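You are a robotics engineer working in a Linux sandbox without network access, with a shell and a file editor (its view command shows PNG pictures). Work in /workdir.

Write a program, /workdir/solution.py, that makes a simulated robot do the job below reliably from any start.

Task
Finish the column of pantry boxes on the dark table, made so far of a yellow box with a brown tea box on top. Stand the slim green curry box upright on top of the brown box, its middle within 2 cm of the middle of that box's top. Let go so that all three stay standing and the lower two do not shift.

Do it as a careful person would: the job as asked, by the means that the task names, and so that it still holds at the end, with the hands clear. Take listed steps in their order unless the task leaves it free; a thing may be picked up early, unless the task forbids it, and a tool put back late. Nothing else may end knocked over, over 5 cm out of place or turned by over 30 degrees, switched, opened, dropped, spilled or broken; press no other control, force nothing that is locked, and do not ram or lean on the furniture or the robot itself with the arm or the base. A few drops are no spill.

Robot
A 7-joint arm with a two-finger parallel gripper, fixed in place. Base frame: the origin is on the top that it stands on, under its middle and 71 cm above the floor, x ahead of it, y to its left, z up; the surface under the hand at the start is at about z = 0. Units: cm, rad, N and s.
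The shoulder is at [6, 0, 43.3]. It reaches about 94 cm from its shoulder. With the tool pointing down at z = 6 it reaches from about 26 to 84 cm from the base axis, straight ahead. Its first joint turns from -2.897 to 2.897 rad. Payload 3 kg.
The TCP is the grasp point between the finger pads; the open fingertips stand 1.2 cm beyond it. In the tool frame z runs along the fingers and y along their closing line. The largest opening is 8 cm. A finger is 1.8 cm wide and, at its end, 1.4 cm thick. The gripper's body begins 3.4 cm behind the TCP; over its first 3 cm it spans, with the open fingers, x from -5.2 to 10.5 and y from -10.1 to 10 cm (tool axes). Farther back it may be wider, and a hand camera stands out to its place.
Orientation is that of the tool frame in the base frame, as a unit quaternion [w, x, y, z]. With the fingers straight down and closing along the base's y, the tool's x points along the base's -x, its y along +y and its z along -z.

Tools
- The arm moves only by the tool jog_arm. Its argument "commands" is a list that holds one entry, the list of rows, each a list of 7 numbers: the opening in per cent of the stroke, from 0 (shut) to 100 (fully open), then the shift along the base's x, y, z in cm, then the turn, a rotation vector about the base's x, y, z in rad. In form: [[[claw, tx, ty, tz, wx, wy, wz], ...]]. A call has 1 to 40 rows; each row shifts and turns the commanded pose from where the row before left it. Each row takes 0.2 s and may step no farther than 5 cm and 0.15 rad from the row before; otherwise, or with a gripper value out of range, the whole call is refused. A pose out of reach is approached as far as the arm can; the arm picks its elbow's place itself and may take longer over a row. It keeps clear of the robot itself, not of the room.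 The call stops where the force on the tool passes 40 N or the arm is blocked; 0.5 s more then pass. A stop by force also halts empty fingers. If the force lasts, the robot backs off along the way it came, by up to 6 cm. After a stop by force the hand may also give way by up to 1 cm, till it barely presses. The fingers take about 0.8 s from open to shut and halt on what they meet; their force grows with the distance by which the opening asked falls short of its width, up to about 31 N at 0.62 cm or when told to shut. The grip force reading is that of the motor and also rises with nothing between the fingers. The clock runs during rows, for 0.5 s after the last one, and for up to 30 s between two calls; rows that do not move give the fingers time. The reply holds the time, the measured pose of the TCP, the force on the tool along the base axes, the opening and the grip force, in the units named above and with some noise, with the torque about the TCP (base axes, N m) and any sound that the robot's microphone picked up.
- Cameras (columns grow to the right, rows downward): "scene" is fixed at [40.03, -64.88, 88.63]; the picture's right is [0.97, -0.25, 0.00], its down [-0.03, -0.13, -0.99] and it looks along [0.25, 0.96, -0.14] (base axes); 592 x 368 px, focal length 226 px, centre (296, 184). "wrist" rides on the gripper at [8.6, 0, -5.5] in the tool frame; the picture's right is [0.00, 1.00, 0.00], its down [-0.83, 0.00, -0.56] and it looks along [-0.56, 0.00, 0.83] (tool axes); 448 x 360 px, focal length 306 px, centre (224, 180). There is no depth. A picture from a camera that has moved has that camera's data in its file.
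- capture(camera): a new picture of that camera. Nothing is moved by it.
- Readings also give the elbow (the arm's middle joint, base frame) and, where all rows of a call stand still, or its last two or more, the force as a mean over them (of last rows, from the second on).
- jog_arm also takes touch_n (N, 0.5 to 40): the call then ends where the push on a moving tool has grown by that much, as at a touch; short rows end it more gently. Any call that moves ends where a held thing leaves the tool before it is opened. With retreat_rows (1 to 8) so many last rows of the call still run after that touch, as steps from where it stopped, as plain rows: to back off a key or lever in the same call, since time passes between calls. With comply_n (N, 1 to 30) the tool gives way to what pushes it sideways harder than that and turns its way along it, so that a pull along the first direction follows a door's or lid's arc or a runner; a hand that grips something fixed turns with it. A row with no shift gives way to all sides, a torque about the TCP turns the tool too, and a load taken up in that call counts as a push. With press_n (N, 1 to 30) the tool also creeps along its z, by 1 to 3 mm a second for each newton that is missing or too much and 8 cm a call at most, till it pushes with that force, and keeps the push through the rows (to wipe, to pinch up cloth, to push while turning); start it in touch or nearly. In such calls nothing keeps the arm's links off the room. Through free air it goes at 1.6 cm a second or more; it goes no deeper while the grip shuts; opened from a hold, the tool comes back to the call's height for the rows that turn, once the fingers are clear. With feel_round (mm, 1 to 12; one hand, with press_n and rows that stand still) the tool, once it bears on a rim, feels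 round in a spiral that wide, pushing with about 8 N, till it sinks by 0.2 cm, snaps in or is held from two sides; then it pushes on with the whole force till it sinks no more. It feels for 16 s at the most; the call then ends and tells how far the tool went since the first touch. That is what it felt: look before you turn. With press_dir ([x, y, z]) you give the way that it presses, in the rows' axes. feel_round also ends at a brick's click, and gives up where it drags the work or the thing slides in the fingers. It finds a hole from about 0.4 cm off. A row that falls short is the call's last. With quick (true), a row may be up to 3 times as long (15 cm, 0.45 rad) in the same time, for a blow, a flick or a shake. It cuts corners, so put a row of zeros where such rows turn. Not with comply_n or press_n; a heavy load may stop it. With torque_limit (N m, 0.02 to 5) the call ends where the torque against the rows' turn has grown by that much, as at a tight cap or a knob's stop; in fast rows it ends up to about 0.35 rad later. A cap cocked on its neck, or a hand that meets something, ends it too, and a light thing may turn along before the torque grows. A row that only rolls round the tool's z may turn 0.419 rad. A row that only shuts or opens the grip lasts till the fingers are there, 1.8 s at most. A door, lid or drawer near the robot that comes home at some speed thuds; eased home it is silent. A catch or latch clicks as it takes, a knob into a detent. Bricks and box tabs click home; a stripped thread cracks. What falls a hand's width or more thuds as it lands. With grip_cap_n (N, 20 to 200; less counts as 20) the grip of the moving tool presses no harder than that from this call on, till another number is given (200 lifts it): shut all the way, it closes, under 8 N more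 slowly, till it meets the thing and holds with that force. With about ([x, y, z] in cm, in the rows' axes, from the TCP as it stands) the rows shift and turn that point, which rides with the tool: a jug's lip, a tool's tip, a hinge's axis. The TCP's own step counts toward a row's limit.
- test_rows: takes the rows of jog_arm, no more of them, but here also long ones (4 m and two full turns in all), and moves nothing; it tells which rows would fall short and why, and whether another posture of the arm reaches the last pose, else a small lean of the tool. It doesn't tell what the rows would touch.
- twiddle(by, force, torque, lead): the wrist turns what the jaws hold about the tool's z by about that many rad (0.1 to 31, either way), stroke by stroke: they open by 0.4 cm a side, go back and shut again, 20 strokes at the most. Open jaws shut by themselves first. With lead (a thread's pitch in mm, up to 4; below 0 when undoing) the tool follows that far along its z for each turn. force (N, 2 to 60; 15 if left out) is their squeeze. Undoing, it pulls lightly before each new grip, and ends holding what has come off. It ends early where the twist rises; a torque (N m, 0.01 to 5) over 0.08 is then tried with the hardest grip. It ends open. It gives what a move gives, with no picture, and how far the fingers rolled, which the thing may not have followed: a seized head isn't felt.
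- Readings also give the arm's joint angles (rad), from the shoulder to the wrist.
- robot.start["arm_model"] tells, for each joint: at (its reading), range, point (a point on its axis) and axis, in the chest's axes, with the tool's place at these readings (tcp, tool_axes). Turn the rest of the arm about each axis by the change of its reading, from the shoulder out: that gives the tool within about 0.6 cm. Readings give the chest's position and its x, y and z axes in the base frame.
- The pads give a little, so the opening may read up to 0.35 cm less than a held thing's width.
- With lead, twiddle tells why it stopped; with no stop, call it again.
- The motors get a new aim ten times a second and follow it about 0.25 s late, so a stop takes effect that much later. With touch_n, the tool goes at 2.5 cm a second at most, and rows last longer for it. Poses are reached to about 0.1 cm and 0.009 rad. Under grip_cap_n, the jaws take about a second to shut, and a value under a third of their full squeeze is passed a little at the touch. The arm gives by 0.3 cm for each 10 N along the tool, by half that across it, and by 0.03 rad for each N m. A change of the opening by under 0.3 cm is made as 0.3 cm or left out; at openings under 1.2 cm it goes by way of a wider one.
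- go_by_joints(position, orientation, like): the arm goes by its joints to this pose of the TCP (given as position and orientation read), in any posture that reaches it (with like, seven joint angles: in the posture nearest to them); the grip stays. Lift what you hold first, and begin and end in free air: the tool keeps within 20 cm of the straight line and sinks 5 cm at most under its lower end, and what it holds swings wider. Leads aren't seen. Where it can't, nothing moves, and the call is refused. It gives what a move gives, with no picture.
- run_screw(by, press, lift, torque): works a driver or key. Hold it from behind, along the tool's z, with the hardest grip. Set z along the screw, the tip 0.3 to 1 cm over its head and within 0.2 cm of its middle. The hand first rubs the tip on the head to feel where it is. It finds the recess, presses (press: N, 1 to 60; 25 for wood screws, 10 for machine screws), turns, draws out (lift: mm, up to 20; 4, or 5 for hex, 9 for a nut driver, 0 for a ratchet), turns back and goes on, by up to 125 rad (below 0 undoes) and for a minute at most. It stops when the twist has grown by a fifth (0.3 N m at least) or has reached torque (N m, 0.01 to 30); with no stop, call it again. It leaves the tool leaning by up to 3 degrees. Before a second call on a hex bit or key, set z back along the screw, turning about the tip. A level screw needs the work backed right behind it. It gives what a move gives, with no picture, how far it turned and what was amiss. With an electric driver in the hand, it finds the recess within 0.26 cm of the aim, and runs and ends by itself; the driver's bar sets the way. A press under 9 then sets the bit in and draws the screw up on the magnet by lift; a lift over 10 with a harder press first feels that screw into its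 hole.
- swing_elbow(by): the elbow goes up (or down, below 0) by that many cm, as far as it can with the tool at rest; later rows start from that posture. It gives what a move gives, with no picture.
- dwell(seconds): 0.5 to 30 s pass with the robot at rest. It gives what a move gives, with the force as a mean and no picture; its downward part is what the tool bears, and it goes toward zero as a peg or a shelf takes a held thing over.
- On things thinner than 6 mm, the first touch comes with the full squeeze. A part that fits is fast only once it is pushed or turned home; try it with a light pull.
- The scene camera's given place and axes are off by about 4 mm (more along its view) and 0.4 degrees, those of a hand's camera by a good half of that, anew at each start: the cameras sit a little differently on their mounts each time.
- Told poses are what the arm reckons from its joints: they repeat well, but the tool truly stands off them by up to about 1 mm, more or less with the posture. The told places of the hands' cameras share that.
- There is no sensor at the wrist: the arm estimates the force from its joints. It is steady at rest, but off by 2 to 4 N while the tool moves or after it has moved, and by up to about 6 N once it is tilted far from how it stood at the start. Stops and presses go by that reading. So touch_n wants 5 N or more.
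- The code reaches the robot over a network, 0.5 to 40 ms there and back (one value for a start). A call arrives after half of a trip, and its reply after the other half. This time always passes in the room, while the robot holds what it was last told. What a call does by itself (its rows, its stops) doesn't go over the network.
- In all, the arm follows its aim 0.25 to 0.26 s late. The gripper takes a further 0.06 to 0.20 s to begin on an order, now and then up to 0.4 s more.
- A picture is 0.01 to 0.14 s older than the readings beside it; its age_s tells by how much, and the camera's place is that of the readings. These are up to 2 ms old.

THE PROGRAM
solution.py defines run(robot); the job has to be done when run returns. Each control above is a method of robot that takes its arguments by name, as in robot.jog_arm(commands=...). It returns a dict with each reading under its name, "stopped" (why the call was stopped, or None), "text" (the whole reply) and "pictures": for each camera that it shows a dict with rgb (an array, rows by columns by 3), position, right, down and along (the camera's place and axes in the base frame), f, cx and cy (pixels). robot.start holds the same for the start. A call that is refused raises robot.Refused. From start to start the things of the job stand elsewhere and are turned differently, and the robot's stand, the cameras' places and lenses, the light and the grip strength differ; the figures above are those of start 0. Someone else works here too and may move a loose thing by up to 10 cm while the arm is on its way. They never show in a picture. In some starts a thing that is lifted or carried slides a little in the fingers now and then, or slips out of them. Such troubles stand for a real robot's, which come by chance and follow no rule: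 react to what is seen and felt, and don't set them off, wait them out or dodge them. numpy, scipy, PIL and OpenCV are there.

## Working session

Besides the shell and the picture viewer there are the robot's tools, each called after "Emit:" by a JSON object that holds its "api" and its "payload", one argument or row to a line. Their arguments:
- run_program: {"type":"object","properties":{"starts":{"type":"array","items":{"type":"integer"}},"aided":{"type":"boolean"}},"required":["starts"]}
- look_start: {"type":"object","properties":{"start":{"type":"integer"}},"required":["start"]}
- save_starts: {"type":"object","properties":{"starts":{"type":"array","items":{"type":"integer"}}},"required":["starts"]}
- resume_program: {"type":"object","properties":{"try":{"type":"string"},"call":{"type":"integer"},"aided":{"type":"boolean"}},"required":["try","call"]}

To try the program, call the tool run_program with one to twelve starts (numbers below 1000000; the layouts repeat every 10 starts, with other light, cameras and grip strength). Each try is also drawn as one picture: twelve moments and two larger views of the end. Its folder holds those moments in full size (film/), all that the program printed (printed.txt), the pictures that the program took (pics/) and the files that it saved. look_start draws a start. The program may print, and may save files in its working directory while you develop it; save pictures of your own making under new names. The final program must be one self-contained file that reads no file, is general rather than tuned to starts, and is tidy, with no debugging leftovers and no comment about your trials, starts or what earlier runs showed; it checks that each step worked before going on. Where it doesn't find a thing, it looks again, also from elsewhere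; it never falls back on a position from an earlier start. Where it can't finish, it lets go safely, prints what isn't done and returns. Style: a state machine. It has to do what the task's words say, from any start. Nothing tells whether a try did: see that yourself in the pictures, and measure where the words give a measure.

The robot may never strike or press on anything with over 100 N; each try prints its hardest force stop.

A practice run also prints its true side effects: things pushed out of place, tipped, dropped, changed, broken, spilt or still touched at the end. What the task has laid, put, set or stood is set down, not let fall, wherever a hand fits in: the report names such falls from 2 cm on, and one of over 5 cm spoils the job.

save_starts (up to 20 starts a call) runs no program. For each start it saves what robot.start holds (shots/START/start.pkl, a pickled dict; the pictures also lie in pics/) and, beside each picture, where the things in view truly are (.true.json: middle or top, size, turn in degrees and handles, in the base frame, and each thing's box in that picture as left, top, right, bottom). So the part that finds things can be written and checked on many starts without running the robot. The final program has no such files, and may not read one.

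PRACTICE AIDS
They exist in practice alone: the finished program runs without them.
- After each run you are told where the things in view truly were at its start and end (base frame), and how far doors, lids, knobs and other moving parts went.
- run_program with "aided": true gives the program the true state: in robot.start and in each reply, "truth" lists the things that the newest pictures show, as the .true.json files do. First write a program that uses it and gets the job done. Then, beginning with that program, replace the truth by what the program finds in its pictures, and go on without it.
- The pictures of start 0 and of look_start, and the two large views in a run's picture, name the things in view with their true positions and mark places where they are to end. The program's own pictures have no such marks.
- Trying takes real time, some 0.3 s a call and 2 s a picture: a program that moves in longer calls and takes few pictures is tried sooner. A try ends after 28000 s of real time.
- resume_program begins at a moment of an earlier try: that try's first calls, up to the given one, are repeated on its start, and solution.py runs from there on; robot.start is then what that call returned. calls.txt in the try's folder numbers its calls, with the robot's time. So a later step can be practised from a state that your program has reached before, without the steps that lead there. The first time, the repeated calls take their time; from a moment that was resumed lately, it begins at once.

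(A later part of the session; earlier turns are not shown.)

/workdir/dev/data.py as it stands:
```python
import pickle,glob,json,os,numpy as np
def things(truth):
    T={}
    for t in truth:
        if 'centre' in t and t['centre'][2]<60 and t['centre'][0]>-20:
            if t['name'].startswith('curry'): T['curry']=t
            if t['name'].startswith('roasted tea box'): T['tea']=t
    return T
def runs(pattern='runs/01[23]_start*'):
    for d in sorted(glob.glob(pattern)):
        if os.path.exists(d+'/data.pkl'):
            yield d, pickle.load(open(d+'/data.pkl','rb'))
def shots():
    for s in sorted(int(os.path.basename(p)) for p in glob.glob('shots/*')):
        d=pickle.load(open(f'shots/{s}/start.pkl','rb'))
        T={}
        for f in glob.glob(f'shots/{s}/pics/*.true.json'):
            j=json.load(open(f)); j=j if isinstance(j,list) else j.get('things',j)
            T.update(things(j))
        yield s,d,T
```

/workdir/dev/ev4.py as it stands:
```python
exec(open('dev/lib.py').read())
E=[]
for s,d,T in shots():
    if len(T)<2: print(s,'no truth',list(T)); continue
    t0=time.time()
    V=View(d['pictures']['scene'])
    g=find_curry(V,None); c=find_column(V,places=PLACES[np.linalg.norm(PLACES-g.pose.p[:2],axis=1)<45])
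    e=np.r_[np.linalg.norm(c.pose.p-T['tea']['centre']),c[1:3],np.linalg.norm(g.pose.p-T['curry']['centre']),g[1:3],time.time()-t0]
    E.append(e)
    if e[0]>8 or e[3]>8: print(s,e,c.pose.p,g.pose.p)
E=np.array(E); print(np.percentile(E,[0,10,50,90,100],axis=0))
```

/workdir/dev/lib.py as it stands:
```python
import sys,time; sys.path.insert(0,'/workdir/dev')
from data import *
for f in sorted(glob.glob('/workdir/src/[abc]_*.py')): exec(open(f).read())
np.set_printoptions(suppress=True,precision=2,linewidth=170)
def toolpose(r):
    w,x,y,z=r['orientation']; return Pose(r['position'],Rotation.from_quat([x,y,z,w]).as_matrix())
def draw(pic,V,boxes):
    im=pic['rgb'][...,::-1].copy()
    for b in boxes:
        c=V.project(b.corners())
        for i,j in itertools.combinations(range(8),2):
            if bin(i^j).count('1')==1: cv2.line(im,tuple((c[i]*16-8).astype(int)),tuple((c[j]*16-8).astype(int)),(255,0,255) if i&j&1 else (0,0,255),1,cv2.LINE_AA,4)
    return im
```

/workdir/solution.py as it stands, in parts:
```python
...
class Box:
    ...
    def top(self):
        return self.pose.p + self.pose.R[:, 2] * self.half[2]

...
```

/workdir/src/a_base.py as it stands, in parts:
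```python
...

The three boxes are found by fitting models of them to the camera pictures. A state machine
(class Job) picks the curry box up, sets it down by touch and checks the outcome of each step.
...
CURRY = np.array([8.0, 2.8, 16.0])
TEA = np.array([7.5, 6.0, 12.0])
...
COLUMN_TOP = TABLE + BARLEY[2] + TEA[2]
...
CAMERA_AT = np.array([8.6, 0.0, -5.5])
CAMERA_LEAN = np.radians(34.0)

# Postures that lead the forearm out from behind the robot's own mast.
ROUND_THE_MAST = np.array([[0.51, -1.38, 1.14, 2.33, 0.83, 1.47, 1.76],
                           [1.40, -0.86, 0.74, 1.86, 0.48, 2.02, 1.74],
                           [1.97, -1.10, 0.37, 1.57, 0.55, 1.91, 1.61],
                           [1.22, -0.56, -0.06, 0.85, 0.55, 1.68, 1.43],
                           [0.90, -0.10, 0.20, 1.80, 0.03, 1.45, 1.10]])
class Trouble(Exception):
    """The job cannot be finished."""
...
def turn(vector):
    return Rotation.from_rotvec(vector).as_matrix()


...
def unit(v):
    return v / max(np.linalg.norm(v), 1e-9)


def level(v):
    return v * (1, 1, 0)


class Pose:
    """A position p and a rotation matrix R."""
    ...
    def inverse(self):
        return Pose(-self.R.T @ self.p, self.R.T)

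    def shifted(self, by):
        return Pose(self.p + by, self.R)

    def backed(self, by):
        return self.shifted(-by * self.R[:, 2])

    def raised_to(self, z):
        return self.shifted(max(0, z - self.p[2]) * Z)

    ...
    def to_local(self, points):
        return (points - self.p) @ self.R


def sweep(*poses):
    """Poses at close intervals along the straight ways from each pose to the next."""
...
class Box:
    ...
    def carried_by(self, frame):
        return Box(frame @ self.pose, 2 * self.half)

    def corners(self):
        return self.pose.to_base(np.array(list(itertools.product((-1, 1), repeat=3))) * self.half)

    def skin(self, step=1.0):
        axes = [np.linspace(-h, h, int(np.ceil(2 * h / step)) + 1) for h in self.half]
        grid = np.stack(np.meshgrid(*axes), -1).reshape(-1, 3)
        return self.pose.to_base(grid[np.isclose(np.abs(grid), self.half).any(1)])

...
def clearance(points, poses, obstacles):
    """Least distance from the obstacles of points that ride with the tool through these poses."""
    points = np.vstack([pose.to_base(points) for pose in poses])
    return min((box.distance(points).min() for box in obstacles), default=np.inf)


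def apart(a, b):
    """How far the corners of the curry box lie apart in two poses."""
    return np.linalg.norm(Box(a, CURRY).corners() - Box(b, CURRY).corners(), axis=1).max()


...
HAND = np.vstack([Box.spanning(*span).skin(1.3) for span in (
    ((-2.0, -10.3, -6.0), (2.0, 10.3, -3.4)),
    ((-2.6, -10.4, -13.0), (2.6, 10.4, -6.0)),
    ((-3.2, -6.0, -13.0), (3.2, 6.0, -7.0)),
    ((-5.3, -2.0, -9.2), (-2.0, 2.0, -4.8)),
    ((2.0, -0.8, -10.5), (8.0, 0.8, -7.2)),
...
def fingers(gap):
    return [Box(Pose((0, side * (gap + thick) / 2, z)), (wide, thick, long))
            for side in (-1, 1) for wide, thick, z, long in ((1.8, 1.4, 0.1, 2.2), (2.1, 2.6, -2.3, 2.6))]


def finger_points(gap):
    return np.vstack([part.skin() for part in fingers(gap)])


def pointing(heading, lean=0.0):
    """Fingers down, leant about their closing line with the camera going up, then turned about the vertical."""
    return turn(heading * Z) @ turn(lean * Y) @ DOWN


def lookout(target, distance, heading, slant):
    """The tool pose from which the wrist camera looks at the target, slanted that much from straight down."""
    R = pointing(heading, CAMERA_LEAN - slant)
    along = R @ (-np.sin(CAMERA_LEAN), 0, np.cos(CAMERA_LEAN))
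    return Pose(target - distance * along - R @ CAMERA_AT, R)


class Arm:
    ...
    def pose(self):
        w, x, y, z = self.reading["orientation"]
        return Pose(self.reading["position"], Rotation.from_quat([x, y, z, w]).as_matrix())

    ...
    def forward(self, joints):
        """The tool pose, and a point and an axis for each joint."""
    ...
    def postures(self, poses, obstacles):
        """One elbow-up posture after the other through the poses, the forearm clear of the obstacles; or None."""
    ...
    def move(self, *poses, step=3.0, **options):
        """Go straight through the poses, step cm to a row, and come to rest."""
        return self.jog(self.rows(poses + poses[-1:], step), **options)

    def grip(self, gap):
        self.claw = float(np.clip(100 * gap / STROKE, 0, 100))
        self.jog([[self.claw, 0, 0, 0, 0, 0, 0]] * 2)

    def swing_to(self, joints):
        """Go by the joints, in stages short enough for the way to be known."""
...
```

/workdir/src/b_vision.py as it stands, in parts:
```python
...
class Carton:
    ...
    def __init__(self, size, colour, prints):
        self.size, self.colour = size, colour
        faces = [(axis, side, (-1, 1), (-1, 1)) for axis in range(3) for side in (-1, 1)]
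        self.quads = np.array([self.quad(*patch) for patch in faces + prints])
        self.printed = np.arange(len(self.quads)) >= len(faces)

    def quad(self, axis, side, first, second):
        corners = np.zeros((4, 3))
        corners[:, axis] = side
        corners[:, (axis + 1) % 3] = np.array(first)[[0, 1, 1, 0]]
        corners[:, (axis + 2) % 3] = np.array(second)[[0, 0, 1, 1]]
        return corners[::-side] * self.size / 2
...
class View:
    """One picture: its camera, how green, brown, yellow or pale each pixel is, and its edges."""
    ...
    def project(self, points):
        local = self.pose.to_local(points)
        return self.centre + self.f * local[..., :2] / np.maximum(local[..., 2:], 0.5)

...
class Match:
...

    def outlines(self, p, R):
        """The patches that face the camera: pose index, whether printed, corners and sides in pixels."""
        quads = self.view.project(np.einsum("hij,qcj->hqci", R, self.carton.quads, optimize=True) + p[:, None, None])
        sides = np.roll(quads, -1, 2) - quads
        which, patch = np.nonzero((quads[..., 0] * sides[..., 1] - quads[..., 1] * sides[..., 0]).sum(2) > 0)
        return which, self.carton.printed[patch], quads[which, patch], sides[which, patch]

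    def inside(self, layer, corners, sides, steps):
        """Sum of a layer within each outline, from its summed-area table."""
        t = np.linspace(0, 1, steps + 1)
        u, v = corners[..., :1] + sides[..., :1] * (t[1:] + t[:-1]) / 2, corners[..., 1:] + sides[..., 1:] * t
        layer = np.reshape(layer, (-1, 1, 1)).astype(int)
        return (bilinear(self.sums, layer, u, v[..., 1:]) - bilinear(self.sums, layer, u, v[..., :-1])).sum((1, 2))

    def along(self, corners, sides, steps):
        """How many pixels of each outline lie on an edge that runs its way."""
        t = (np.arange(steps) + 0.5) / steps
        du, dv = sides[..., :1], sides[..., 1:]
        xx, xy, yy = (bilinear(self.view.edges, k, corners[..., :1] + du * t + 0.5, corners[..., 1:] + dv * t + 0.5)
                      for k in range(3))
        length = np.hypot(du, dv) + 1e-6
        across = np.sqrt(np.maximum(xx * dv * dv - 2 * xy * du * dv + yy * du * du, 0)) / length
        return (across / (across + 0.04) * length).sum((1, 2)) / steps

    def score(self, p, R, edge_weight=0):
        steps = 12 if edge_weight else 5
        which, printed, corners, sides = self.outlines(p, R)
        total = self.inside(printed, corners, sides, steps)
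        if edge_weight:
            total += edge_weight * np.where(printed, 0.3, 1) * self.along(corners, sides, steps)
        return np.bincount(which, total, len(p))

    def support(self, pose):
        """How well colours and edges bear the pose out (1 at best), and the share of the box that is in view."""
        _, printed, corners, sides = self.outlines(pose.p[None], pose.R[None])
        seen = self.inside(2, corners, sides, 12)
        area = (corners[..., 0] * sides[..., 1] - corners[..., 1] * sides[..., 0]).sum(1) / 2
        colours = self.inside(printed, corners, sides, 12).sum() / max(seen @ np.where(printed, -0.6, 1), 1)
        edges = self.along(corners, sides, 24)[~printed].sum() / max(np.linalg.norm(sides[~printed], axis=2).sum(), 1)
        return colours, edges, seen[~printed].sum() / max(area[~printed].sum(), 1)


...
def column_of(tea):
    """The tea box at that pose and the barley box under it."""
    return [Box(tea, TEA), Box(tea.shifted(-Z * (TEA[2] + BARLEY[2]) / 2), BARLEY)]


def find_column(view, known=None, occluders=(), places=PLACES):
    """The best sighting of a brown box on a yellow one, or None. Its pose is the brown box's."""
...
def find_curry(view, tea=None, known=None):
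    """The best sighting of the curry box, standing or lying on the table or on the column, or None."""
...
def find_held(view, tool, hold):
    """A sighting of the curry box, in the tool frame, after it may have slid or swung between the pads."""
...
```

```bash
cd /workdir && cat > src/c_job.py <<'EOF'


# ---------------------------------------------------------------- grasps and routes

Grasp = namedtuple("Grasp", "on_box opening width")

CARRY_GAP = 4.5
HOVER = 5.5
TRAVEL_Z = 36.0
AIM = 1.2


def is_upright(pose):
    return pose.R[2, 2] > 0.9


def upright_at(foot, R):
    """The curry box standing on that spot, facing the way R does."""
    return Pose(foot + Z * CURRY[2] / 2, turn(Z * np.arctan2(-R[0, 1], R[1, 1])))


def top_of(tea):
    return tea.p + Z * TEA[2] / 2


def way_in(tool):
    """From free air to a grasp: high over it, just short of it, and there."""
    near = tool.backed(HOVER)
    return [near.shifted(4 * Z).raised_to(TRAVEL_Z), near, tool]


def away_from(tea, pose):
    away = level(pose.p - tea.p)
    return away / max(np.linalg.norm(away), 5.0)


def upright_grasps(curry, tea):
    """Ways to take the standing box by its broad faces, best first: central, deep, clear of the column."""
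    column, options = column_of(tea), []
    for heading, lean, along, depth in itertools.product((0, np.pi), np.radians([0, -15, 15, -30, 30, 45, 60, 70, 80]),
                                                         (0, -1, 1, -2, 2, -2.8, 2.8), (2.8, 2.3, 1.8, 1.3)):
        on_box = Pose(R=turn(Z * heading)) @ Pose((along, 0, CURRY[2] / 2 - depth), pointing(0, lean))
        if lean * along < 0 or clearance(HAND, [on_box], [Box(Pose(), CURRY)]) < 0.55:
            continue
        tool = curry @ on_box
        approach = [tool, tool.backed(HOVER / 2), tool.backed(HOVER), tool.backed(HOVER).shifted(6 * Z)]
        lifted = [tool.shifted(rise * (Z + 0.15 * away_from(tea, curry))) for rise in (4, 9)]
        hand_room = clearance(HAND, approach + lifted, column)
        # The box tops mirror the lamps unless the camera looks back along the base's x.
        glare = max(0, (tool.R @ CAMERA_ALONG)[0] + 0.3)
        for opening in (8.0, 6.0, 4.6):
            room = min(hand_room, clearance(finger_points(opening), approach, column))
            cost = (2.5 * max(0, 2.0 - room) + 8 * max(0, 1.2 - room) + 2.5 * abs(lean) + 0.7 * abs(along)
                    - 1.2 * depth - 0.4 * opening + glare)
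            if room > 0.4:
                options.append((cost, Grasp(on_box, opening, CURRY[1])))
    return [grasp for _, grasp in sorted(options, key=lambda option: option[0])]


def carry_route(tool, hold, goal, tea):
    """Tool poses that take the held box up and beside its goal, to where the camera sees the column's top."""
    above = (goal @ hold.inverse()).shifted(CARRY_GAP * Z)
    side = above.R[:, 1] * np.copysign(11.0, (tool.p - above.p) @ above.R[:, 1])
    for back in range(0, 12, 2):
        beside = above.shifted(side - back * unit(level(above.R[:, 0])))
        ray = beside.to_local(top_of(tea)) - CAMERA_AT
        if np.arctan2(-ray[0], ray[2]) < CAMERA_LEAN + 0.15:
            break
    load = np.vstack([HAND, Box(hold, CURRY).skin(2.0)])
    for share in (0.35, 0.6, 0.8, 1.0):
        lifted = tool.shifted(share * (above.p[2] - tool.p[2]) * Z + 1.5 * away_from(tea, tool))
        if clearance(load, sweep(lifted, beside), column_of(tea)) > 2.5:
            break
    return [lifted, beside, above]


# ---------------------------------------------------------------- the job

def is_curry(seen):
    return seen is not None and seen.colours > 0.5 and seen.in_view > 0.2


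def is_column(seen):
    return seen is not None and seen.in_view > 0.2 and (seen.edges > 0.7 or seen.colours > 0.4)


class Job:
    """The state machine: each state is a method that does one step, checks it and returns the next state."""

    MOST_VISITS = 12

    def __init__(self, robot):
        self.robot, self.arm = robot, Arm(robot)
        self.tea = self.curry = None    # where the two boxes were last seen
        self.grasp = self.goal = None   # how the curry box is taken, and its pose once on the column
        self.hold = None                # its pose in the tool frame, while it is held
        self.visits = Counter()

    def run(self):
        state = self.survey
        while state:
            self.visits[state.__name__] += 1
            try:
                if self.visits[state.__name__] > self.MOST_VISITS:
                    raise Trouble(f"the step '{state.__name__}' keeps failing")
                state = state()
            except Dropped:
                print("The curry box slipped out of the fingers.")
                state = self.back_off
            except (Trouble, self.robot.Refused) as trouble:
                print(f"Not done: the curry box is not standing on the column, because {trouble}.")
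                state = self.let_go()

    # ---- states

    def survey(self):
        """Look over the table till the column and the curry box have both been seen well."""
        spots, self.curry = self.likely_spots(), None
        for attempt in range(16):
            if not spots:
                break
            if not self.look_at(spots.pop(0), 52, 0.3, attempt // 2):
                continue
            view = self.view()
            column = find_column(view, self.tea)
            if is_column(column) and column.in_view > 0.8:
                self.tea = column.pose
            curry = find_curry(view, column.pose if is_column(column) else self.tea)
            if is_curry(curry) and curry.in_view > 0.8:
                self.curry = curry.pose
            if self.tea and self.curry:
                return self.approach if is_upright(self.curry) else self.stand_up
            if attempt < 6:
                spots = ([column.pose.p] * 1 if is_column(column) and not self.tea else []) + (
                    [curry.pose.p] if is_curry(curry) and not self.curry else []) + spots
        raise Trouble("the curry box cannot be found" if self.tea else "the column cannot be found")

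    def approach(self):
        """Bring the open fingers round the standing box, looking again on the way."""
        arm = self.arm
        self.grasp, self.goal, joints = self.plan()
        self.travel(joints)
        arm.grip(self.grasp.opening)
        came = []
        for stage in range(2):
            came.append(way_in(self.curry @ self.grasp.on_box)[stage])
            arrived = arm.move(came[-1], step=2.0)
            seen = find_curry(self.view(), self.tea, self.curry)
            if not (arrived and is_curry(seen)) or apart(seen.pose, self.curry) > 1.0:
                print("The curry box is not where it was seen before.")
                arm.move(came[0])
                return self.survey
            self.curry = seen.pose
        if not arm.move(self.curry @ self.grasp.on_box, step=0.5, touch_n=8):
            arm.move(*reversed(came), step=2.0)
            return self.survey
        return self.take

    def take(self):
        """Shut the fingers and check that they hold the box as planned."""
        self.arm.grip(0)
        planned = self.hold = self.arm.pose.inverse() @ self.curry
        if abs(self.arm.gap - self.grasp.width) < 0.5 and self.check_hold() and apart(self.hold, planned) < 1.5:
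            return self.lift
        print("The fingers have not taken the curry box well.")
        self.release()
        return self.survey

    def lift(self):
        """Raise the box off its support and check that it has come along."""
        arm, planned = self.arm, self.hold
        self.haul(arm.pose.shifted(3 * (Z + 0.15 * away_from(self.tea, self.curry))), step=1.0)
        if (not self.check_hold() or apart(self.hold, planned) > 1.2) and self.visits["put_back"] < 3:
            print("The curry box has slid in the fingers.")
            return self.put_back
        return self.place if self.curry.p[2] > COLUMN_TOP else self.carry

    def carry(self):
        """Take the box up beside the column's top, and see where that is now."""
        lifted, beside, _ = carry_route(self.arm.pose, self.hold, self.goal, self.tea)
        self.haul(lifted, beside, step=2.5)
        view = self.view()
        self.check_hold(view)
        column = find_column(view, self.tea, [Box(self.arm.pose @ self.hold, CURRY)])
        if not is_column(column):
            print("The column is not where it was seen before.")
            self.haul(lifted, step=2.5)
            self.tea = None
            return self.put_back
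        self.tea = column.pose
        self.goal = upright_at(top_of(self.tea), self.goal.R)
        return self.place

    def place(self):
        """Set the box down on the middle of the brown box, and let go."""
        self.haul((self.goal @ self.hold.inverse()).raised_to(0).shifted(CARRY_GAP * Z), step=2.0)
        self.set_down(self.goal)
        self.release()
        return self.verify

    def verify(self):
        """Look at the finished column; take the box again if it stands too far off the middle."""
        for attempt in range(3):
            if not self.look_at(top_of(self.tea) + 4 * Z, 38, 0.5, attempt):
                continue
            view = self.view()
            curry = find_curry(view, self.tea, self.goal)
            if not (is_curry(curry) and is_upright(curry.pose) and curry.pose.p[2] > COLUMN_TOP):
                continue
            column = find_column(view, self.tea, [Box(curry.pose, CURRY)])
            if is_column(column):
                self.tea = column.pose
            self.curry = curry.pose
            off = np.linalg.norm(level(self.curry.p - self.tea.p))
            if off > AIM and (self.visits["verify"] < 3 or off > 2.0):
                return self.approach
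            print(f"Done: the curry box stands on the brown box, {off:.1f} cm from the middle of its top.")
            return None
        return self.survey

    def put_back(self):
        """Stand the box where it came from, so as to take it afresh."""
        self.set_down(self.curry)
        self.release()
        return self.survey

    def back_off(self):
        """Take the empty hand out of the way of a box that has slipped."""
        self.hold = None
        self.arm.grip(self.grasp.opening)
        self.arm.move(self.arm.pose.shifted(6 * Z).raised_to(TRAVEL_Z))
        return self.survey

    def stand_up(self):
        raise Trouble("it lies on its side")

    def let_go(self):
        """Leave things safe: whatever is held is set down, and the hand is raised."""
        try:
            if self.hold:
                self.set_down(self.curry)
                self.release()
            self.arm.move(self.arm.pose.raised_to(TRAVEL_Z))
        except (Trouble, Dropped, self.robot.Refused) as trouble:
            print(f"The hand could not be cleared: {trouble!r}")

    # ---- looking

    def view(self):
        picture = self.robot.capture(camera="wrist")["pictures"]["wrist"]
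        return View(picture, [finger.carried_by(self.arm.pose) for finger in fingers(self.arm.gap)])

    def likely_spots(self):
        """Where to look: where the scene camera sees the boxes, around them, then all over the table."""
        fresh = self.visits["survey"] > 1
        view = View((self.robot.capture(camera="scene") if fresh else self.robot.start)["pictures"]["scene"])
        seen = find_curry(view, self.tea)
        curry, tea = seen.pose if is_curry(seen) else self.curry, self.tea
        if curry and not tea:
            seen = find_column(view, places=PLACES[np.linalg.norm(PLACES - curry.p[:2], axis=1) < 45])
            tea = seen.pose if seen and seen.edges > 0.7 else None
        known = [pose.p for pose in (curry, tea) if pose]
        spots = [np.mean(known, 0)] + [known[0] + 22 * way for way in (0 * X, Y, -Y, -X)] if known else []
        return spots + [turn(azimuth * Z) @ (62, 0, 10) for azimuth in (1.0, 1.5, 0.5, 0.0, -0.5)]

    def look_at(self, target, distance, slant, variant):
        """Point the wrist camera at the target; each variant prefers another side. False if out of reach."""
        azimuth = np.arctan2(target[1], target[0])
        sides = [(np.pi, slant), (azimuth, slant + 0.3), (azimuth + np.pi / 2, slant)]
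        for heading, tilt in sides[variant % 3:] + sides[:variant % 3]:
            chain = self.arm.postures([lookout(target, distance, heading, tilt).raised_to(COLUMN_TOP + CURRY[2] + 6)], [])
            if chain:
                self.travel(chain[0])
                self.arm.move(self.arm.pose)
                return True
        return False

    def check_hold(self, view=None):
        """Measure how the box sits in the fingers. False if the picture does not tell."""
        seen = find_held(view or self.view(), self.arm.pose, self.hold)
        if seen.colours > 0.4:
            self.hold = seen.pose
        return seen.colours > 0.4

    # ---- moving

    def obstacles(self):
        return (column_of(self.tea) if self.tea else []) + ([Box(self.curry, CURRY)] if self.curry else [])

    def plan(self):
        """The best grasp with which the arm can do the whole way, the goal, and the posture to begin in."""
        for grasp in upright_grasps(self.curry, self.tea):
            tool, hold = self.curry @ grasp.on_box, grasp.on_box.inverse()
            for R in sorted((self.tea.R @ flip for flip in HALF_TURNS[:2]), key=lambda R: -R[:, 0] @ self.curry.R[:, 0]):
                goal = upright_at(top_of(self.tea), R)
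                poses = way_in(tool) + carry_route(tool, hold, goal, self.tea) + [goal @ grasp.on_box]
                chain = self.arm.postures(poses, column_of(self.tea))
                if chain:
                    return grasp, goal, chain[0]
        raise Trouble("the hand cannot get at it")

    def travel(self, joints):
        """Take the empty hand to a posture, over the top of everything."""
        arm = self.arm
        for _ in range(3):
            path = [arm.forward(between)[0] for between in np.linspace(arm.joints, joints, 16)]
            hand = np.vstack([HAND, finger_points(arm.gap)])
            if clearance(hand, path, self.obstacles()) > 2.5 and min(pose.p[2] for pose in path) > TRAVEL_Z - 4:
                break
            arm.move(arm.pose.shifted(6 * Z))
        if arm.swing_to(joints):
            return
        if self.tea or not all(arm.swing_to(posture) for posture in [*ROUND_THE_MAST, joints]):
            raise Trouble("the arm is blocked")

    def haul(self, *poses, step, touch_n=None):
        """Move with the box in the fingers. True if a touch ended the move."""
        arrived = self.arm.move(*poses, step=step, **({"touch_n": touch_n} if touch_n else {}))
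        if self.arm.gap < self.grasp.width - 0.8 or "left the tool" in (self.arm.reading["stopped"] or ""):
            raise Dropped
        if not arrived and not touch_n:
            raise Trouble("the arm cannot go on with it")
        return not arrived

    def set_down(self, goal):
        """Lower the held box to the goal till its support is felt."""
        arm = self.arm
        for _ in range(6):
            self.check_hold()
            tool = goal @ self.hold.inverse()
            height = arm.pose.p[2] - tool.p[2]
            if height > 2.0:
                touched = self.haul(tool.shifted(height * Z), tool.shifted(1.2 * Z), step=0.4, touch_n=8)
            else:
                touched = self.haul(tool.shifted(height * Z), tool.shifted(-1.2 * Z), step=0.15, touch_n=5)
            if touched:
                self.check_hold()
                if Box(arm.pose @ self.hold, CURRY).corners()[:, 2].min() < goal.p[2] - CURRY[2] / 2 + 0.9:
                    return
        raise Trouble("no support is felt under it")

    def release(self):
        """Open the fingers and draw them off the standing box."""
        arm = self.arm
        arm.grip(self.grasp.opening)
        self.curry, self.hold = arm.pose @ self.hold, None
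        high, near, _ = way_in(arm.pose)
        arm.move(near, step=1.0)
        arm.move(high)


def run(robot):
    Job(robot).run()
EOF
python - <<'EOF'
s=open('/workdir/src/a_base.py').read()
s=s.replace("CAMERA_LEAN = np.radians(34.0)\n","CAMERA_LEAN = np.radians(34.0)\nCAMERA_ALONG = np.array([-np.sin(CAMERA_LEAN), 0.0, np.cos(CAMERA_LEAN)])\n")
s=s.replace("""    along = R @ (-np.sin(CAMERA_LEAN), 0, np.cos(CAMERA_LEAN))
    return Pose(target - distance * along - R @ CAMERA_AT, R)""","    return Pose(target - R @ (CAMERA_AT + distance * CAMERA_ALONG), R)")
open('/workdir/src/a_base.py','w').write(s)
EOF
cat > dev/trace.py <<'EOF'


import pickle as _pickle
_LOG = []
def _fmt(s):
    if s is None: return 'None'
    rv = np.degrees(Rotation.from_matrix(s.pose.R).as_rotvec())
    return f"{s.pose.p} rot{rv.round()} c{s.colours:.2f} e{s.edges:.2f} v{s.in_view:.2f}"
def _wrap(name):
    f = globals()[name]
    def g(*a, **k):
        r = f(*a, **k); _LOG.append(f"   {name} {_fmt(r)}"); return r
    globals()[name] = g
for _n in ('find_curry', 'find_column', 'find_held'): _wrap(_n)
def _state(name):
    f = getattr(Job, name)
    def g(self, *a, **k):
        _LOG.append(f"{name} t={self.arm.reading['clock']} tcp={self.arm.pose.p} gap={self.arm.gap} j={self.arm.joints}")
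        return f(self, *a, **k)
    g.__name__ = name
    setattr(Job, name, g)
for _n in [n for n in 'survey approach take lift carry place verify put_back back_off stand_up let_go release pull_in raise_box'.split() if hasattr(Job, n)]: _state(_n)
_jog = Arm.jog
def _j(self, rows, **o):
    r = _jog(self, rows, **o)
    if not r: _LOG.append(f"   STOP {self.pose.p} F={self.reading['wrist_force']} {str(self.reading['stopped'] or self.reading['text'][-250:])[:150]}")
    return r
Arm.jog = _j
class _Spy:
    def __init__(self, robot): self._r = robot
    def __getattr__(self, n): return getattr(self._r, n)
    def capture(self, **k):
        x = self._r.capture(**k)
        t = [f"{t['centre']} yaw{t['yaw']} tilt{t['tilt']}" for t in x.get('truth', []) if t['name'].startswith('curry')]
        _LOG.append(f"  pic {len(_PICS)} {k['camera']} {t}"); _PICS.append(x)
        return x
_PICS = []
def run(robot):
    np.set_printoptions(suppress=True, precision=2, linewidth=200)
    try: Job(_Spy(robot)).run()
    finally:
        open('trace.txt', 'w').write('\n'.join(_LOG) + '\n'); _pickle.dump(_PICS, open('pics.pkl', 'wb'))
EOF
cat > dev/plan.py <<'EOF'
exec(open('dev/lib.py').read())
import types
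for s,d,T in shots():
    if s>9: break
    j=Job(types.SimpleNamespace(start=d)); j.tea=Pose(T['tea']['centre']); j.curry=Pose(T['curry']['centre'])
    t0=time.time(); g,goal,q=j.plan(); tool=j.curry@g.on_box
    print(s,g.on_box.p,g.on_box.R[:,0],g.opening,'room',round(clearance(HAND,[tool],column_of(j.tea)),2),q,[p.p for p in carry_route(tool,g.on_box.inverse(),goal,j.tea)],round(time.time()-t0,1))
EOF
python dev/plan.py; cat src/[abc]_*.py dev/trace.py > solution.py
```

```text
0 [0.  0.  5.2] [ 1. -0.  0.] 8.0 room 6.03 [ 1.47  0.39  0.01  1.73 -0.01  1.03 -1.66] [array([11.03, 66.34, 24.23]), array([25. , 61. , 44.7]), array([25. , 50. , 44.7])] 2.2
1 [-1.   0.   5.2] [ 1. -0.  0.] 8.0 room 2.1 [ 1.3   0.19  0.02  2.02 -0.    0.94 -1.83] [array([19.69, 57.59, 24.23]), array([29. , 61. , 44.7]), array([29. , 50. , 44.7])] 2.5
2 [0.  0.  5.2] [ 1. -0.  0.] 8.0 room 11.5 [ 1.3   0.87  0.01  0.93 -0.01  1.34 -1.83] [array([25.87, 76.38, 24.23]), array([30. , 61. , 44.7]), array([30. , 50. , 44.7])] 2.0
3 [-1.   0.   5.2] [ 1. -0.  0.] 8.0 room 1.79 [ 1.31  0.35  0.01  1.78 -0.01  1.01 -1.81] [array([20.86, 63.54, 24.23]), array([29. , 61. , 44.7]), array([29. , 50. , 44.7])] 2.1
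4 [0.  0.  5.2] [ 1. -0.  0.] 8.0 room 3.61 [ 1.35  0.4   0.01  1.71 -0.01  1.03 -1.77] [array([18.62, 65.71, 24.23]), array([30. , 61. , 44.7]), array([30. , 50. , 44.7])] 2.4
5 [0.  0.  5.2] [ 1. -0.  0.] 8.0 room 3.8 [ 1.37  0.48  0.01  1.59 -0.01  1.08 -1.75] [array([18.08, 68.61, 24.23]), array([25. , 61. , 44.7]), array([25. , 50. , 44.7])] 2.2
6 [0.  0.  5.2] [ 1. -0.  0.] 8.0 room 4.03 [ 1.35  0.29  0.01  1.87 -0.01  0.98 -1.77] [array([17.73, 61.95, 24.23]), array([30. , 61. , 44.7]), array([30. , 50. , 44.7])] 2.1
7 [2.8 0.  6.7] [-0.5   0.    0.87] 8.0 room 1.35 [0.87 0.91 0.07 1.   0.76 1.89 0.93] [array([28.71, 62.94, 25.73]), array([33.8, 61. , 46.2]), array([27.8, 50. , 46.2])] 2.0
8 [0.  0.  5.2] [ 1. -0.  0.] 8.0 room 5.61 [ 1.33  0.55  0.01  1.47 -0.01  1.12 -1.79] [array([21.2 , 70.07, 24.23]), array([30. , 61. , 44.7]), array([30. , 50. , 44.7])] 2.0
9 [0.  0.  5.2] [ 1. -0.  0.] 8.0 room 4.6 [ 1.21  0.62  0.01  1.36 -0.01  1.17 -1.92] [array([31.19, 69.5 , 24.23]), array([30. , 61. , 44.7]), array([30. , 50. , 44.7])] 2.1
```

Emit:
{"api": "run_program", "payload": {
  "starts": [200,201,202,207],
  "aided": true
}}

```text
start 200: the program ran to its end; ended at 48 s after 30 calls; force stops 0; side effects: none; picture: runs/021_start200/film.png
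truly, at the start (base frame, cm): curry roux box middle [12.0, 65.2, 8.0], turned 180.0 degrees; roasted tea box middle [25.0, 50.0, 21.0], turned 180.0 degrees
truly, at the end (base frame, cm): curry roux box middle [25.3, 50.0, 35.0], turned 180.0 degrees; roasted tea box middle [25.0, 50.0, 21.0], turned 180.0 degrees
truly, parts that move: dumpling press leaf turns from 0 (shut) to 180 (open) degrees: -0 at the start, -0 to -0 on the way, -0 at the end; rice cooker start key slides from 0 (shut) to 2 (open) mm: -0 at the start, -0 to -0 on the way, -0 at the end; rice cooker cancel key slides from 0 (shut) to 2 (open) mm: -0 at the start, -0 to -0 on the way, -0 at the end
Done: the curry box stands on the brown box, 0.5 cm from the middle of its top.

start 201: the program ran to its end; ended at 48 s after 30 calls; force stops 0; side effects: none; picture: runs/021_start201/film.png
truly, at the start (base frame, cm): curry roux box middle [21.9, 56.7, 8.0], turned 180.0 degrees; roasted tea box middle [30.0, 50.0, 21.0], turned 180.0 degrees; hot water unlock key middle [-16.2, 70.8, 24.3], slid to -0.0 (shut 0.0, open 0.2); rice cooker start key middle [-13.6, 45.2, 16.8], slid to -0.0 (shut 0.0, open 0.2); hot water key middle [-16.2, 75.2, 24.3], slid to -0.0 (shut 0.0, open 0.2); rice cooker cancel key middle [-13.6, 34.8, 16.8], slid to -0.0 (shut 0.0, open 0.2)
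truly, at the end (base frame, cm): curry roux box middle [30.3, 49.7, 35.0], turned -180.0 degrees; roasted tea box middle [30.0, 50.0, 21.0], turned 180.0 degrees
truly, parts that move: hot water unlock key slides from 0 (shut) to 2 (open) mm: -0 at the start, -0 to -0 on the way, -0 at the end; rice cooker start key slides from 0 (shut) to 2 (open) mm: -0 at the start, -0 to -0 on the way, -0 at the end; hot water key slides from 0 (shut) to 2 (open) mm: -0 at the start, -0 to -0 on the way, -0 at the end; rice cooker cancel key slides from 0 (shut) to 2 (open) mm: -0 at the start, -0 to -0 on the way, -0 at the end; dumpling press leaf turns from 0 (shut) to 180 (open) degrees: -0 at the start, -0 to -0 on the way, -0 at the end
Done: the curry box stands on the brown box, 0.3 cm from the middle of its top.

start 202: the program ran to its end; ended at 49 s after 30 calls; force stops 0; side effects: none; picture: runs/021_start202/film.png
truly, at the start (base frame, cm): curry roux box middle [26.1, 74.9, 8.0], turned 180.0 degrees; roasted tea box middle [30.0, 50.0, 21.0], turned 180.0 degrees; barley tea box middle [30.0, 50.0, 7.5], turned 180.0 degrees
truly, at the end (base frame, cm): curry roux box middle [30.1, 49.9, 35.0], turned 180.0 degrees; roasted tea box middle [30.0, 50.0, 21.0], turned 180.0 degrees
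truly, parts that move: dumpling press leaf turns from 0 (shut) to 180 (open) degrees: -0 at the start, -0 to -0 on the way, -0 at the end; hot water key slides from 0 (shut) to 2 (open) mm: -0 at the start, -0 to -0 on the way, -0 at the end; hot water unlock key slides from 0 (shut) to 2 (open) mm: -0 at the start, -0 to -0 on the way, -0 at the end
Done: the curry box stands on the brown box, 0.2 cm from the middle of its top.

start 207: the program ran to its end; ended at 126 s after 81 calls; force stops 0; side effects: none; picture: runs/021_start207/film.png
truly, at the start (base frame, cm): curry roux box middle [25.5, 61.5, 8.0], turned 180.0 degrees; roasted tea box middle [25.0, 50.0, 21.0], turned 180.0 degrees
truly, at the end (base frame, cm): curry roux box middle [25.0, 49.9, 35.0], turned 179.0 degrees; roasted tea box middle [25.0, 50.0, 21.0], turned 180.0 degrees
truly, parts that move: dumpling press leaf turns from 0 (shut) to 180 (open) degrees: -0 at the start, -0 to -0 on the way, -0 at the end
The curry box has slid in the fingers.
The curry box slipped out of the fingers.
Done: the curry box stands on the brown box, 0.2 cm from the middle of its top.
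```

```bash
cd /workdir && cut -c1-150 runs/021_start200/trace.txt; cut -c1-130 runs/021_start207/trace.txt
```

```text
survey t=0.0 tcp=[26.29 42.68 52.23] gap=7.99 j=[ 1.06 -0.28  0.06  2.14  0.02  1.28  1.11]
   find_curry [10.99 64.41  8.  ] rot[ 0.  0. -2.] c0.78 e0.80 v1.00
   find_column [24.16 48.94 21.  ] rot[ 0.  0. -2.] c0.47 e0.81 v1.00
  pic 0 wrist ['[12.0, 65.2, 8.0] yaw180.0 tilt0']
   find_column [25.24 49.84 21.  ] rot[ 0.  0. -0.] c0.69 e0.78 v1.00
   find_curry [12.46 64.94  8.  ] rot[ 0.  0. -0.] c0.88 e0.79 v1.00
approach t=8.3 tcp=[26.28 56.69 56.41] gap=7.99 j=[ 1.18  0.07  0.14  1.67 -0.3   1.34 -1.76]
  pic 1 wrist ['[12.0, 65.2, 8.0] yaw180.0 tilt0']
   find_curry [12.15 65.08  8.  ] rot[ 0.  0. -0.] c0.97 e0.81 v1.00
  pic 2 wrist ['[12.0, 65.2, 8.0] yaw180.0 tilt0']
   find_curry [12.06 65.16  8.  ] rot[0. 0. 0.] c0.92 e0.63 v1.00
take t=21.9 tcp=[12.05 65.19 13.16] gap=7.99 j=[ 1.42  0.76  0.06  1.76 -0.08  0.62 -1.61]
  pic 3 wrist ['[12.0, 65.1, 8.0] yaw180.0 tilt0']
   find_held [-0.19  0.02  5.41] rot[180.  -0.   1.] c0.95 e0.49 v0.59
lift t=23.4 tcp=[12.04 65.14 13.13] gap=2.79 j=[ 1.42  0.76  0.06  1.77 -0.08  0.61 -1.61]
  pic 4 wrist ['[11.8, 65.5, 11.0] yaw180.0 tilt0']
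   find_held [-0.14  0.02  5.39] rot[180.  -0.   1.] c0.95 e0.48 v0.59
carry t=25.4 tcp=[11.79 65.51 16.18] gap=2.79 j=[ 1.43  0.7   0.05  1.77 -0.07  0.66 -1.62]
  pic 5 wrist ['[25.4, 60.9, 39.8] yaw179.0 tilt0']
   find_held [-0.12  0.04  5.38] rot[180.  -0.   1.] c0.94 e0.46 v0.59
   find_column [25.17 49.96 21.  ] rot[ 0.  0. -0.] c0.68 e0.76 v1.00
place t=29.7 tcp=[25.36 60.87 44.94] gap=2.79 j=[ 1.23  0.26  0.04  1.68 -0.01  1.2  -1.86]
  pic 6 wrist ['[25.3, 49.9, 39.7] yaw180.0 tilt0']
   find_held [-0.2   0.05  5.39] rot[180.  -0.   1.] c0.94 e0.45 v0.59
  pic 7 wrist ['[25.4, 50.0, 36.5] yaw180.0 tilt0']
   find_held [-0.19  0.05  5.41] rot[180.  -0.   1.] c0.94 e0.46 v0.59
   STOP [25.27 49.99 40.08] F=[-0.4, -1.8, 1.9] stopped in row 16: the force on the tool changed by as much as was asked; the commanded pose now lies 
  pic 8 wrist ['[25.3, 50.0, 34.9] yaw180.0 tilt0']
   find_held [-0.19  0.06  5.41] rot[180.  -0.   1.] c0.93 e0.45 v0.59
release t=40.7 tcp=[25.27 49.99 40.08] gap=2.79 j=[ 1.16 -0.01  0.04  2.16 -0.    0.98 -1.93]
verify t=45.8 tcp=[25.17 49.92 49.41] gap=7.99 j=[ 1.15 -0.08  0.06  2.    0.    1.22 -1.93]
  pic 9 wrist ['[25.3, 50.0, 35.0] yaw180.0 tilt0']
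   find_curry [25.48 49.98 35.  ] rot[ 0.  0. -4.] c0.94 e0.62 v0.98
   find_column [25.06 50.33 21.  ] rot[  0.   0. 170.] c0.41 e0.61 v0.49
survey t=0.0 tcp=[21.14 48.76 53.61] gap=8.0 j=[ 1.2  -0.16  0.06  1.98  0.01  1.32  1.26]
   find_curry [25.05 61.37  8.  ] rot[0. 0. 1.] c0.87 e0.73 v1.00
   find_column [24.48 49.63 21.  ] rot[0. 0. 0.] c-0.02 e0.79 v1.00
  pic 0 wrist ['[25.5, 61.5, 8.0] yaw180.0 tilt0']
   find_column [25.04 49.95 21.  ] rot[  0.   0. 180.] c0.58 e0.76 v1.00
   find_curry [25.44 61.52  8.  ] rot[0. 0. 0.] c0.91 e0.80 v1.00
approach t=8.6 tcp=[33.51 55.52 56.46] gap=8.0 j=[ 1.12  0.11  0.07  1.64 -0.29  1.3  -1.89]
  pic 1 wrist ['[25.5, 61.5, 8.0] yaw180.0 tilt0']
   find_curry [25.76 61.36  8.  ] rot[0. 0. 0.] c0.98 e0.85 v1.00
  pic 2 wrist ['[25.5, 61.5, 8.0] yaw180.0 tilt0']
   find_curry [25.71 61.32  8.  ] rot[ 0.  0. -0.] c0.95 e0.72 v1.00
take t=25.8 tcp=[28.56 61.35 14.64] gap=8.0 j=[0.93 1.14 0.08 1.13 0.75 1.6  0.71]
  pic 3 wrist ['[25.5, 61.4, 8.0] yaw-180.0 tilt0']
   find_held [-4.25 -0.19  5.61] rot[ -0. 120.   0.] c0.96 e0.67 v0.95
lift t=27.3 tcp=[28.57 61.35 14.64] gap=2.78 j=[0.93 1.14 0.08 1.13 0.75 1.6  0.71]
  pic 4 wrist ['[26.7, 61.8, 8.5] yaw-180.0 tilt0']
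   find_held [-6.84 -0.21  5.85] rot[ -0. 120.   0.] c0.95 e0.54 v0.80
put_back t=29.1 tcp=[28.66 61.78 17.64] gap=2.72 j=[0.93 1.09 0.09 1.15 0.74 1.62 0.74]
  pic 5 wrist ['[26.7, 61.8, 8.5] yaw-180.0 tilt0']
   find_held [-6.83 -0.21  5.87] rot[ -0. 120.   0.] c0.95 e0.54 v0.80
   STOP [27.36 61.4  17.12] F=[3.0, 0.5, -1.7] stopped in row 16: the force on the tool changed by as much as was asked; the comma
  pic 6 wrist ['[25.4, 61.4, 8.0] yaw-180.0 tilt0']
   find_held [-6.87 -0.19  5.91] rot[ -0. 120.   0.] c0.96 e0.54 v0.81
release t=33.5 tcp=[27.36 61.4  17.12] gap=2.72 j=[0.94 1.06 0.09 1.22 0.75 1.58 0.72]
survey t=39.1 tcp=[32.15 61.42 36.03] gap=8.0 j=[0.85 0.88 0.13 1.07 0.73 1.85 0.92]
  pic 7 scene ['[25.4, 61.4, 8.0] yaw-180.0 tilt0']
   find_curry [24.85 61.23  8.  ] rot[0. 0. 1.] c0.83 e0.72 v1.00
  pic 8 wrist ['[25.4, 61.4, 8.0] yaw-180.0 tilt0']
   find_column [24.3 49.9 21. ] rot[  0.   0. 179.] c0.70 e0.73 v1.00
   find_curry [25.32 61.42  8.  ] rot[0. 0. 1.] c0.91 e0.80 v1.00
approach t=46.5 tcp=[33.65 55.53 56.44] gap=8.0 j=[ 1.12  0.11  0.07  1.63 -0.29  1.3  -1.89]
  pic 9 wrist ['[25.4, 61.4, 8.0] yaw-180.0 tilt0']
   find_curry [25.61 61.26  8.  ] rot[0. 0. 0.] c0.98 e0.84 v1.00
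  pic 10 wrist ['[25.4, 61.4, 8.0] yaw-180.0 tilt0']
   find_curry [25.56 61.22  8.  ] rot[0. 0. 0.] c0.95 e0.72 v1.00
take t=63.7 tcp=[28.39 61.27 14.73] gap=8.0 j=[0.94 1.13 0.07 1.15 0.75 1.59 0.71]
  pic 11 wrist ['[25.4, 61.3, 8.0] yaw-180.0 tilt0']
   find_held [-4.28 -0.14  5.75] rot[  0. 120.   0.] c0.96 e0.66 v0.96
lift t=65.2 tcp=[28.46 61.27 14.79] gap=2.78 j=[0.94 1.12 0.07 1.15 0.75 1.58 0.71]
  pic 12 wrist ['[25.4, 61.8, 11.0] yaw-180.0 tilt0']
   find_held [-4.27 -0.16  5.72] rot[  0. 120.   0.] c0.95 e0.66 v0.96
carry t=67.2 tcp=[28.49 61.76 17.74] gap=2.78 j=[0.94 1.07 0.08 1.17 0.74 1.61 0.74]
   STOP [28.92 63.03 26.89] F=[2.3, 0.8, -2.5] stopped in row 5: the held thing left the tool; the commanded pose is now the measu
back_off t=69.0 tcp=[28.92 63.03 26.89] gap=0.0 j=[0.92 0.96 0.1  1.14 0.74 1.7  0.84]
survey t=72.1 tcp=[28.89 63.   35.98] gap=7.96 j=[0.9  0.84 0.13 1.13 0.75 1.79 0.94]
  pic 13 scene ['[26.8, 62.7, 8.0] yaw180.0 tilt0']
   find_curry [26.38 62.55  8.  ] rot[ 0.  0. -0.] c0.79 e0.74 v1.00
  pic 14 wrist ['[26.8, 62.7, 8.0] yaw180.0 tilt0']
   find_column [24.4  49.87 21.  ] rot[  0.   0. 179.] c0.68 e0.73 v1.00
   find_curry [26.75 62.69  8.  ] rot[ 0.  0. -0.] c0.91 e0.80 v1.00
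approach t=79.6 tcp=[34.01 56.21 56.4 ] gap=7.96 j=[ 1.13  0.13  0.06  1.6  -0.29  1.3  -1.89]
  pic 15 wrist ['[26.8, 62.7, 8.0] yaw180.0 tilt0']
   find_curry [27.07 62.55  8.  ] rot[ 0.  0. -1.] c0.97 e0.87 v1.00
  pic 16 wrist ['[26.8, 62.7, 8.0] yaw180.0 tilt0']
   find_curry [27.04 62.52  8.  ] rot[ 0.  0. -0.] c0.95 e0.81 v1.00
take t=97.6 tcp=[29.9  62.51 13.18] gap=7.96 j=[1.   1.06 0.04 1.23 0.64 1.36 0.74]
  pic 17 wrist ['[26.8, 62.6, 8.0] yaw180.0 tilt0']
   find_held [-1.58 -0.13  5.62] rot[  0. 135.  -0.] c0.96 e0.63 v0.86
lift t=99.1 tcp=[29.9  62.52 13.19] gap=2.78 j=[1.   1.06 0.04 1.23 0.64 1.36 0.74]
  pic 18 wrist ['[26.9, 63.0, 11.0] yaw180.0 tilt0']
   find_held [-1.58 -0.1   5.63] rot[  0. 135.  -0.] c0.97 e0.64 v0.86
carry t=101.0 tcp=[29.92 62.89 16.17] gap=2.78 j=[1.   1.01 0.04 1.24 0.63 1.39 0.76]
  pic 19 wrist ['[26.5, 61.1, 39.4] yaw179.0 tilt0']
   find_held [-1.59 -0.11  5.64] rot[  0. 135.  -0.] c0.97 e0.60 v0.86
   find_column [25.18 49.85 21.  ] rot[0. 0. 0.] c0.87 e0.78 v0.97
place t=104.7 tcp=[29.52 61.02 44.59] gap=2.78 j=[0.94 0.59 0.09 1.25 0.62 1.73 1.01]
  pic 20 wrist ['[25.0, 50.0, 39.4] yaw179.0 tilt0']
   find_held [-1.6  -0.1   5.65] rot[  0. 135.  -0.] c0.97 e0.61 v0.86
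  pic 21 wrist ['[25.0, 50.0, 36.1] yaw179.0 tilt0']
   find_held [-1.6  -0.1   5.64] rot[  0. 135.  -0.] c0.97 e0.61 v0.86
   STOP [28.08 49.95 40.21] F=[0.8, 0.7, -2.3] stopped in row 12: the force on the tool changed by as much as was asked; the comma
  pic 22 wrist ['[25.0, 50.0, 35.0] yaw179.0 tilt0']
   find_held [-1.6  -0.11  5.65] rot[  0. 135.  -0.] c0.97 e0.61 v0.86
release t=113.9 tcp=[28.08 49.95 40.21] gap=2.78 j=[0.92 0.29 0.02 1.8  0.61 1.58 0.79]
verify t=118.6 tcp=[31.99 49.96 48.12] gap=7.96 j=[0.86 0.31 0.01 1.57 0.59 1.78 0.86]
  pic 23 wrist ['[25.0, 49.9, 35.0] yaw179.0 tilt0']
   find_curry [24.88 49.7  35.  ] rot[0. 0. 5.] c0.92 e0.59 v0.99
   find_column [24.8 49.5 21. ] rot[ 0.  0. 10.] c0.42 e0.58 v0.51
```

```bash
cd /workdir && python - <<'EOF'
s=open('src/b_vision.py').read()
s=s.replace('''        self.printed = np.arange(len(self.quads)) >= len(faces)
''','''        self.printed = np.arange(len(self.quads)) >= len(faces)
        # For each side of a patch, the face beyond it; -1 where it runs within a face.
        middles = (self.quads + np.roll(self.quads, -1, 1)) / size
        self.beyond = np.array([[next((k for k, (axis, side, *_) in enumerate(faces)
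                                       if axis != patch[0] and np.isclose(middle[axis], side)), -1) for middle in sides]
                                for patch, sides in zip(faces + prints, middles)])
''')
old=s[s.index('    def outlines'):s.index('    def inside')]
new='''    def outlines(self, p, R):
        """The patches that face the camera: pose index, whether printed, corners and sides in pixels,
        and how surely each side shows as an edge."""
        quads = self.view.project(np.einsum("hij,qcj->hqci", R, self.carton.quads, optimize=True) + p[:, None, None])
        sides = np.roll(quads, -1, 2) - quads
        facing = (quads[..., 0] * sides[..., 1] - quads[..., 1] * sides[..., 0]).sum(2) > 0
        which, patch = np.nonzero(facing)
        printed, beyond = self.carton.printed[patch], self.carton.beyond[patch]
        weights = np.where(printed[:, None], 0.7 * (beyond < 0), np.where(facing[which[:, None], beyond], 0.25, 1))
        return which, printed, quads[which, patch], sides[which, patch], weights

'''
s=s.replace(old,new)
s=s.replace('''        """How many pixels of each outline lie on an edge that runs its way."""''','''        """How many pixels of each side lie on an edge that runs its way."""''')
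s=s.replace("return (across / (across + 0.04) * length).sum((1, 2)) / steps","return (across / (across + 0.04) * length).mean(2)")
s=s.replace("which, printed, corners, sides = self.outlines(p, R)","which, printed, corners, sides, weights = self.outlines(p, R)")
s=s.replace("total += edge_weight * np.where(printed, 0.3, 1) * self.along(corners, sides, steps)","total += edge_weight * (weights * self.along(corners, sides, steps)).sum(1)")
s=s.replace("_, printed, corners, sides = self.outlines(pose.p[None], pose.R[None])","_, printed, corners, sides, weights = self.outlines(pose.p[None], pose.R[None])")
s=s.replace("edges = self.along(corners, sides, 24)[~printed].sum() / max(np.linalg.norm(sides[~printed], axis=2).sum(), 1)","edges = (weights * self.along(corners, sides, 24)).sum() / max((weights * np.linalg.norm(sides, axis=2)).sum(), 1)")
open('src/b_vision.py','w').write(s)
EOF
cat > dev/ev5.py <<'EOF'
exec(open('dev/lib.py').read())
def hand(x): return [f.carried_by(toolpose(x)) for f in fingers(x['finger_gap'])] if 'finger_gap' in x else []
for d in sorted(glob.glob(sys.argv[1])):
    for i,x in enumerate(pickle.load(open(d+'/pics.pkl','rb'))):
        if 'wrist' not in x['pictures']: continue
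        T=things(x['truth']); P=x['pictures']['wrist']
        if P['position'][2]<48 or len(T)<2: continue
        V=View(P); g=Box(Pose(T['curry']['centre']),CURRY); t=Pose(T['tea']['centre'])
        s=find_column(V,None,[g] if g.pose.p[2]>20 else [])
        if s.in_view>.45: print(d[-3:],i,s.pose.p-t.p,np.degrees(Rotation.from_matrix(s.pose.R).as_rotvec()[2]).round(),np.array(s[1:]))
EOF
python dev/ev5.py 'runs/021_*'; python dev/ev4.py | tail -22
```

```text
200 0 [-0.39 -0.19  0.  ] -180.0 [0.66 0.72 1.  ]
200 5 [ 0.08 -0.04  0.  ] 0.0 [0.71 0.77 1.  ]
200 9 [-0.02  0.35  0.  ] 170.0 [0.41 0.6  0.49]
201 0 [-0.65  0.34  0.  ] 179.0 [0.62 0.72 1.  ]
201 5 [0.08 0.34 0.  ] 0.0 [0.67 0.75 1.  ]
201 9 [-0.26  0.91  0.  ] 169.0 [0.29 0.59 0.51]
202 0 [ 0.1  -0.16  0.  ] 180.0 [0.54 0.74 1.  ]
202 5 [ 0.19 -0.06  0.  ] -0.0 [0.71 0.78 1.  ]
202 9 [-0.15  0.55  0.  ] 169.0 [0.43 0.59 0.5 ]
207 0 [-0.74 -0.14  0.  ] 179.0 [0.71 0.69 1.  ]
207 8 [-0.71 -0.1   0.  ] 179.0 [0.7  0.71 1.  ]
207 14 [-0.71 -0.16  0.  ] 179.0 [0.7  0.71 1.  ]
207 19 [ 0.2  -0.12  0.  ] -0.0 [0.81 0.78 1.  ]
207 20 [-24.59  23.85   0.  ] 54.0 [-0.47  0.23  0.57]
207 21 [-22.37  21.55   0.  ] 54.0 [-0.42  0.19  0.51]
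207 22 [-20.99  19.72   0.  ] 56.0 [-0.42  0.19  0.55]
207 23 [-0.35 -0.47  0.  ] 10.0 [0.46 0.58 0.49]
9 [42.24 -0.16  0.54  0.25  0.85  0.83  1.78] [71.85 55.69 21.  ] [30.9  67.85  8.  ]
17 [21.96  0.25  0.47  0.12  0.74  0.78  1.67] [43.25 37.78 21.  ] [25.56 61.4   8.  ]
31 [42.89  0.14  0.13  0.43  0.86  0.76  1.64] [61.59 79.01 21.  ] [21.55 56.45  8.  ]
32 [25.62  0.18  0.45  0.94  0.86  0.83  1.58] [55.15 45.12 21.  ] [26.62 74.12  8.  ]
33 [33.85  0.03  0.22  0.81  0.87  0.78  1.53] [47.61 78.91 21.  ] [23.36 61.83  8.  ]
53 [47.15  0.09  0.25  0.24  0.9   0.77  1.06] [60.1  86.29 21.  ] [22.85 62.48  8.  ]
57 [34.72  0.1   0.34  0.34  0.9   0.83  1.81] [59.51 46.13 21.  ] [25.23 61.29  8.  ]
63 [37.64  0.17  0.46  0.76  0.95  0.87  1.78] [67.42 45.92 21.  ] [23. 63.  8.]
67 [15.48  0.47  0.38  0.3   0.9   0.85  1.49] [39.35 44.18 21.  ] [25.8  61.47  8.  ]
79 [38.45 -0.09  0.55  0.35  0.91  0.81  1.09] [66.83 61.07 21.  ] [31.18 67.66  8.  ]
89 [34.42 -0.08  0.47  0.27  0.86  0.82  1.16] [61.82 63.11 21.  ] [30.98 68.24  8.  ]
99 [26.16  0.19  0.37  0.72  0.87  0.81  0.97] [55.77 45.47 21.  ] [31.6  67.49  8.  ]
102 [29.81 -0.    0.59  0.54  0.82  0.78  1.02] [57.29 62.01 21.  ] [25.95 75.42  8.  ]
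[[ 0.13 -0.16  0.13  0.1   0.2   0.71  0.97]
 [ 0.24 -0.    0.53  0.25  0.55  0.77  1.09]
 [ 0.71  0.49  0.79  0.61  0.84  0.8   1.63]
 [25.67  0.61  0.82  1.35  0.92  0.85  2.11]
 [47.15  0.79  0.84  2.71  0.96  0.87  2.88]]
```

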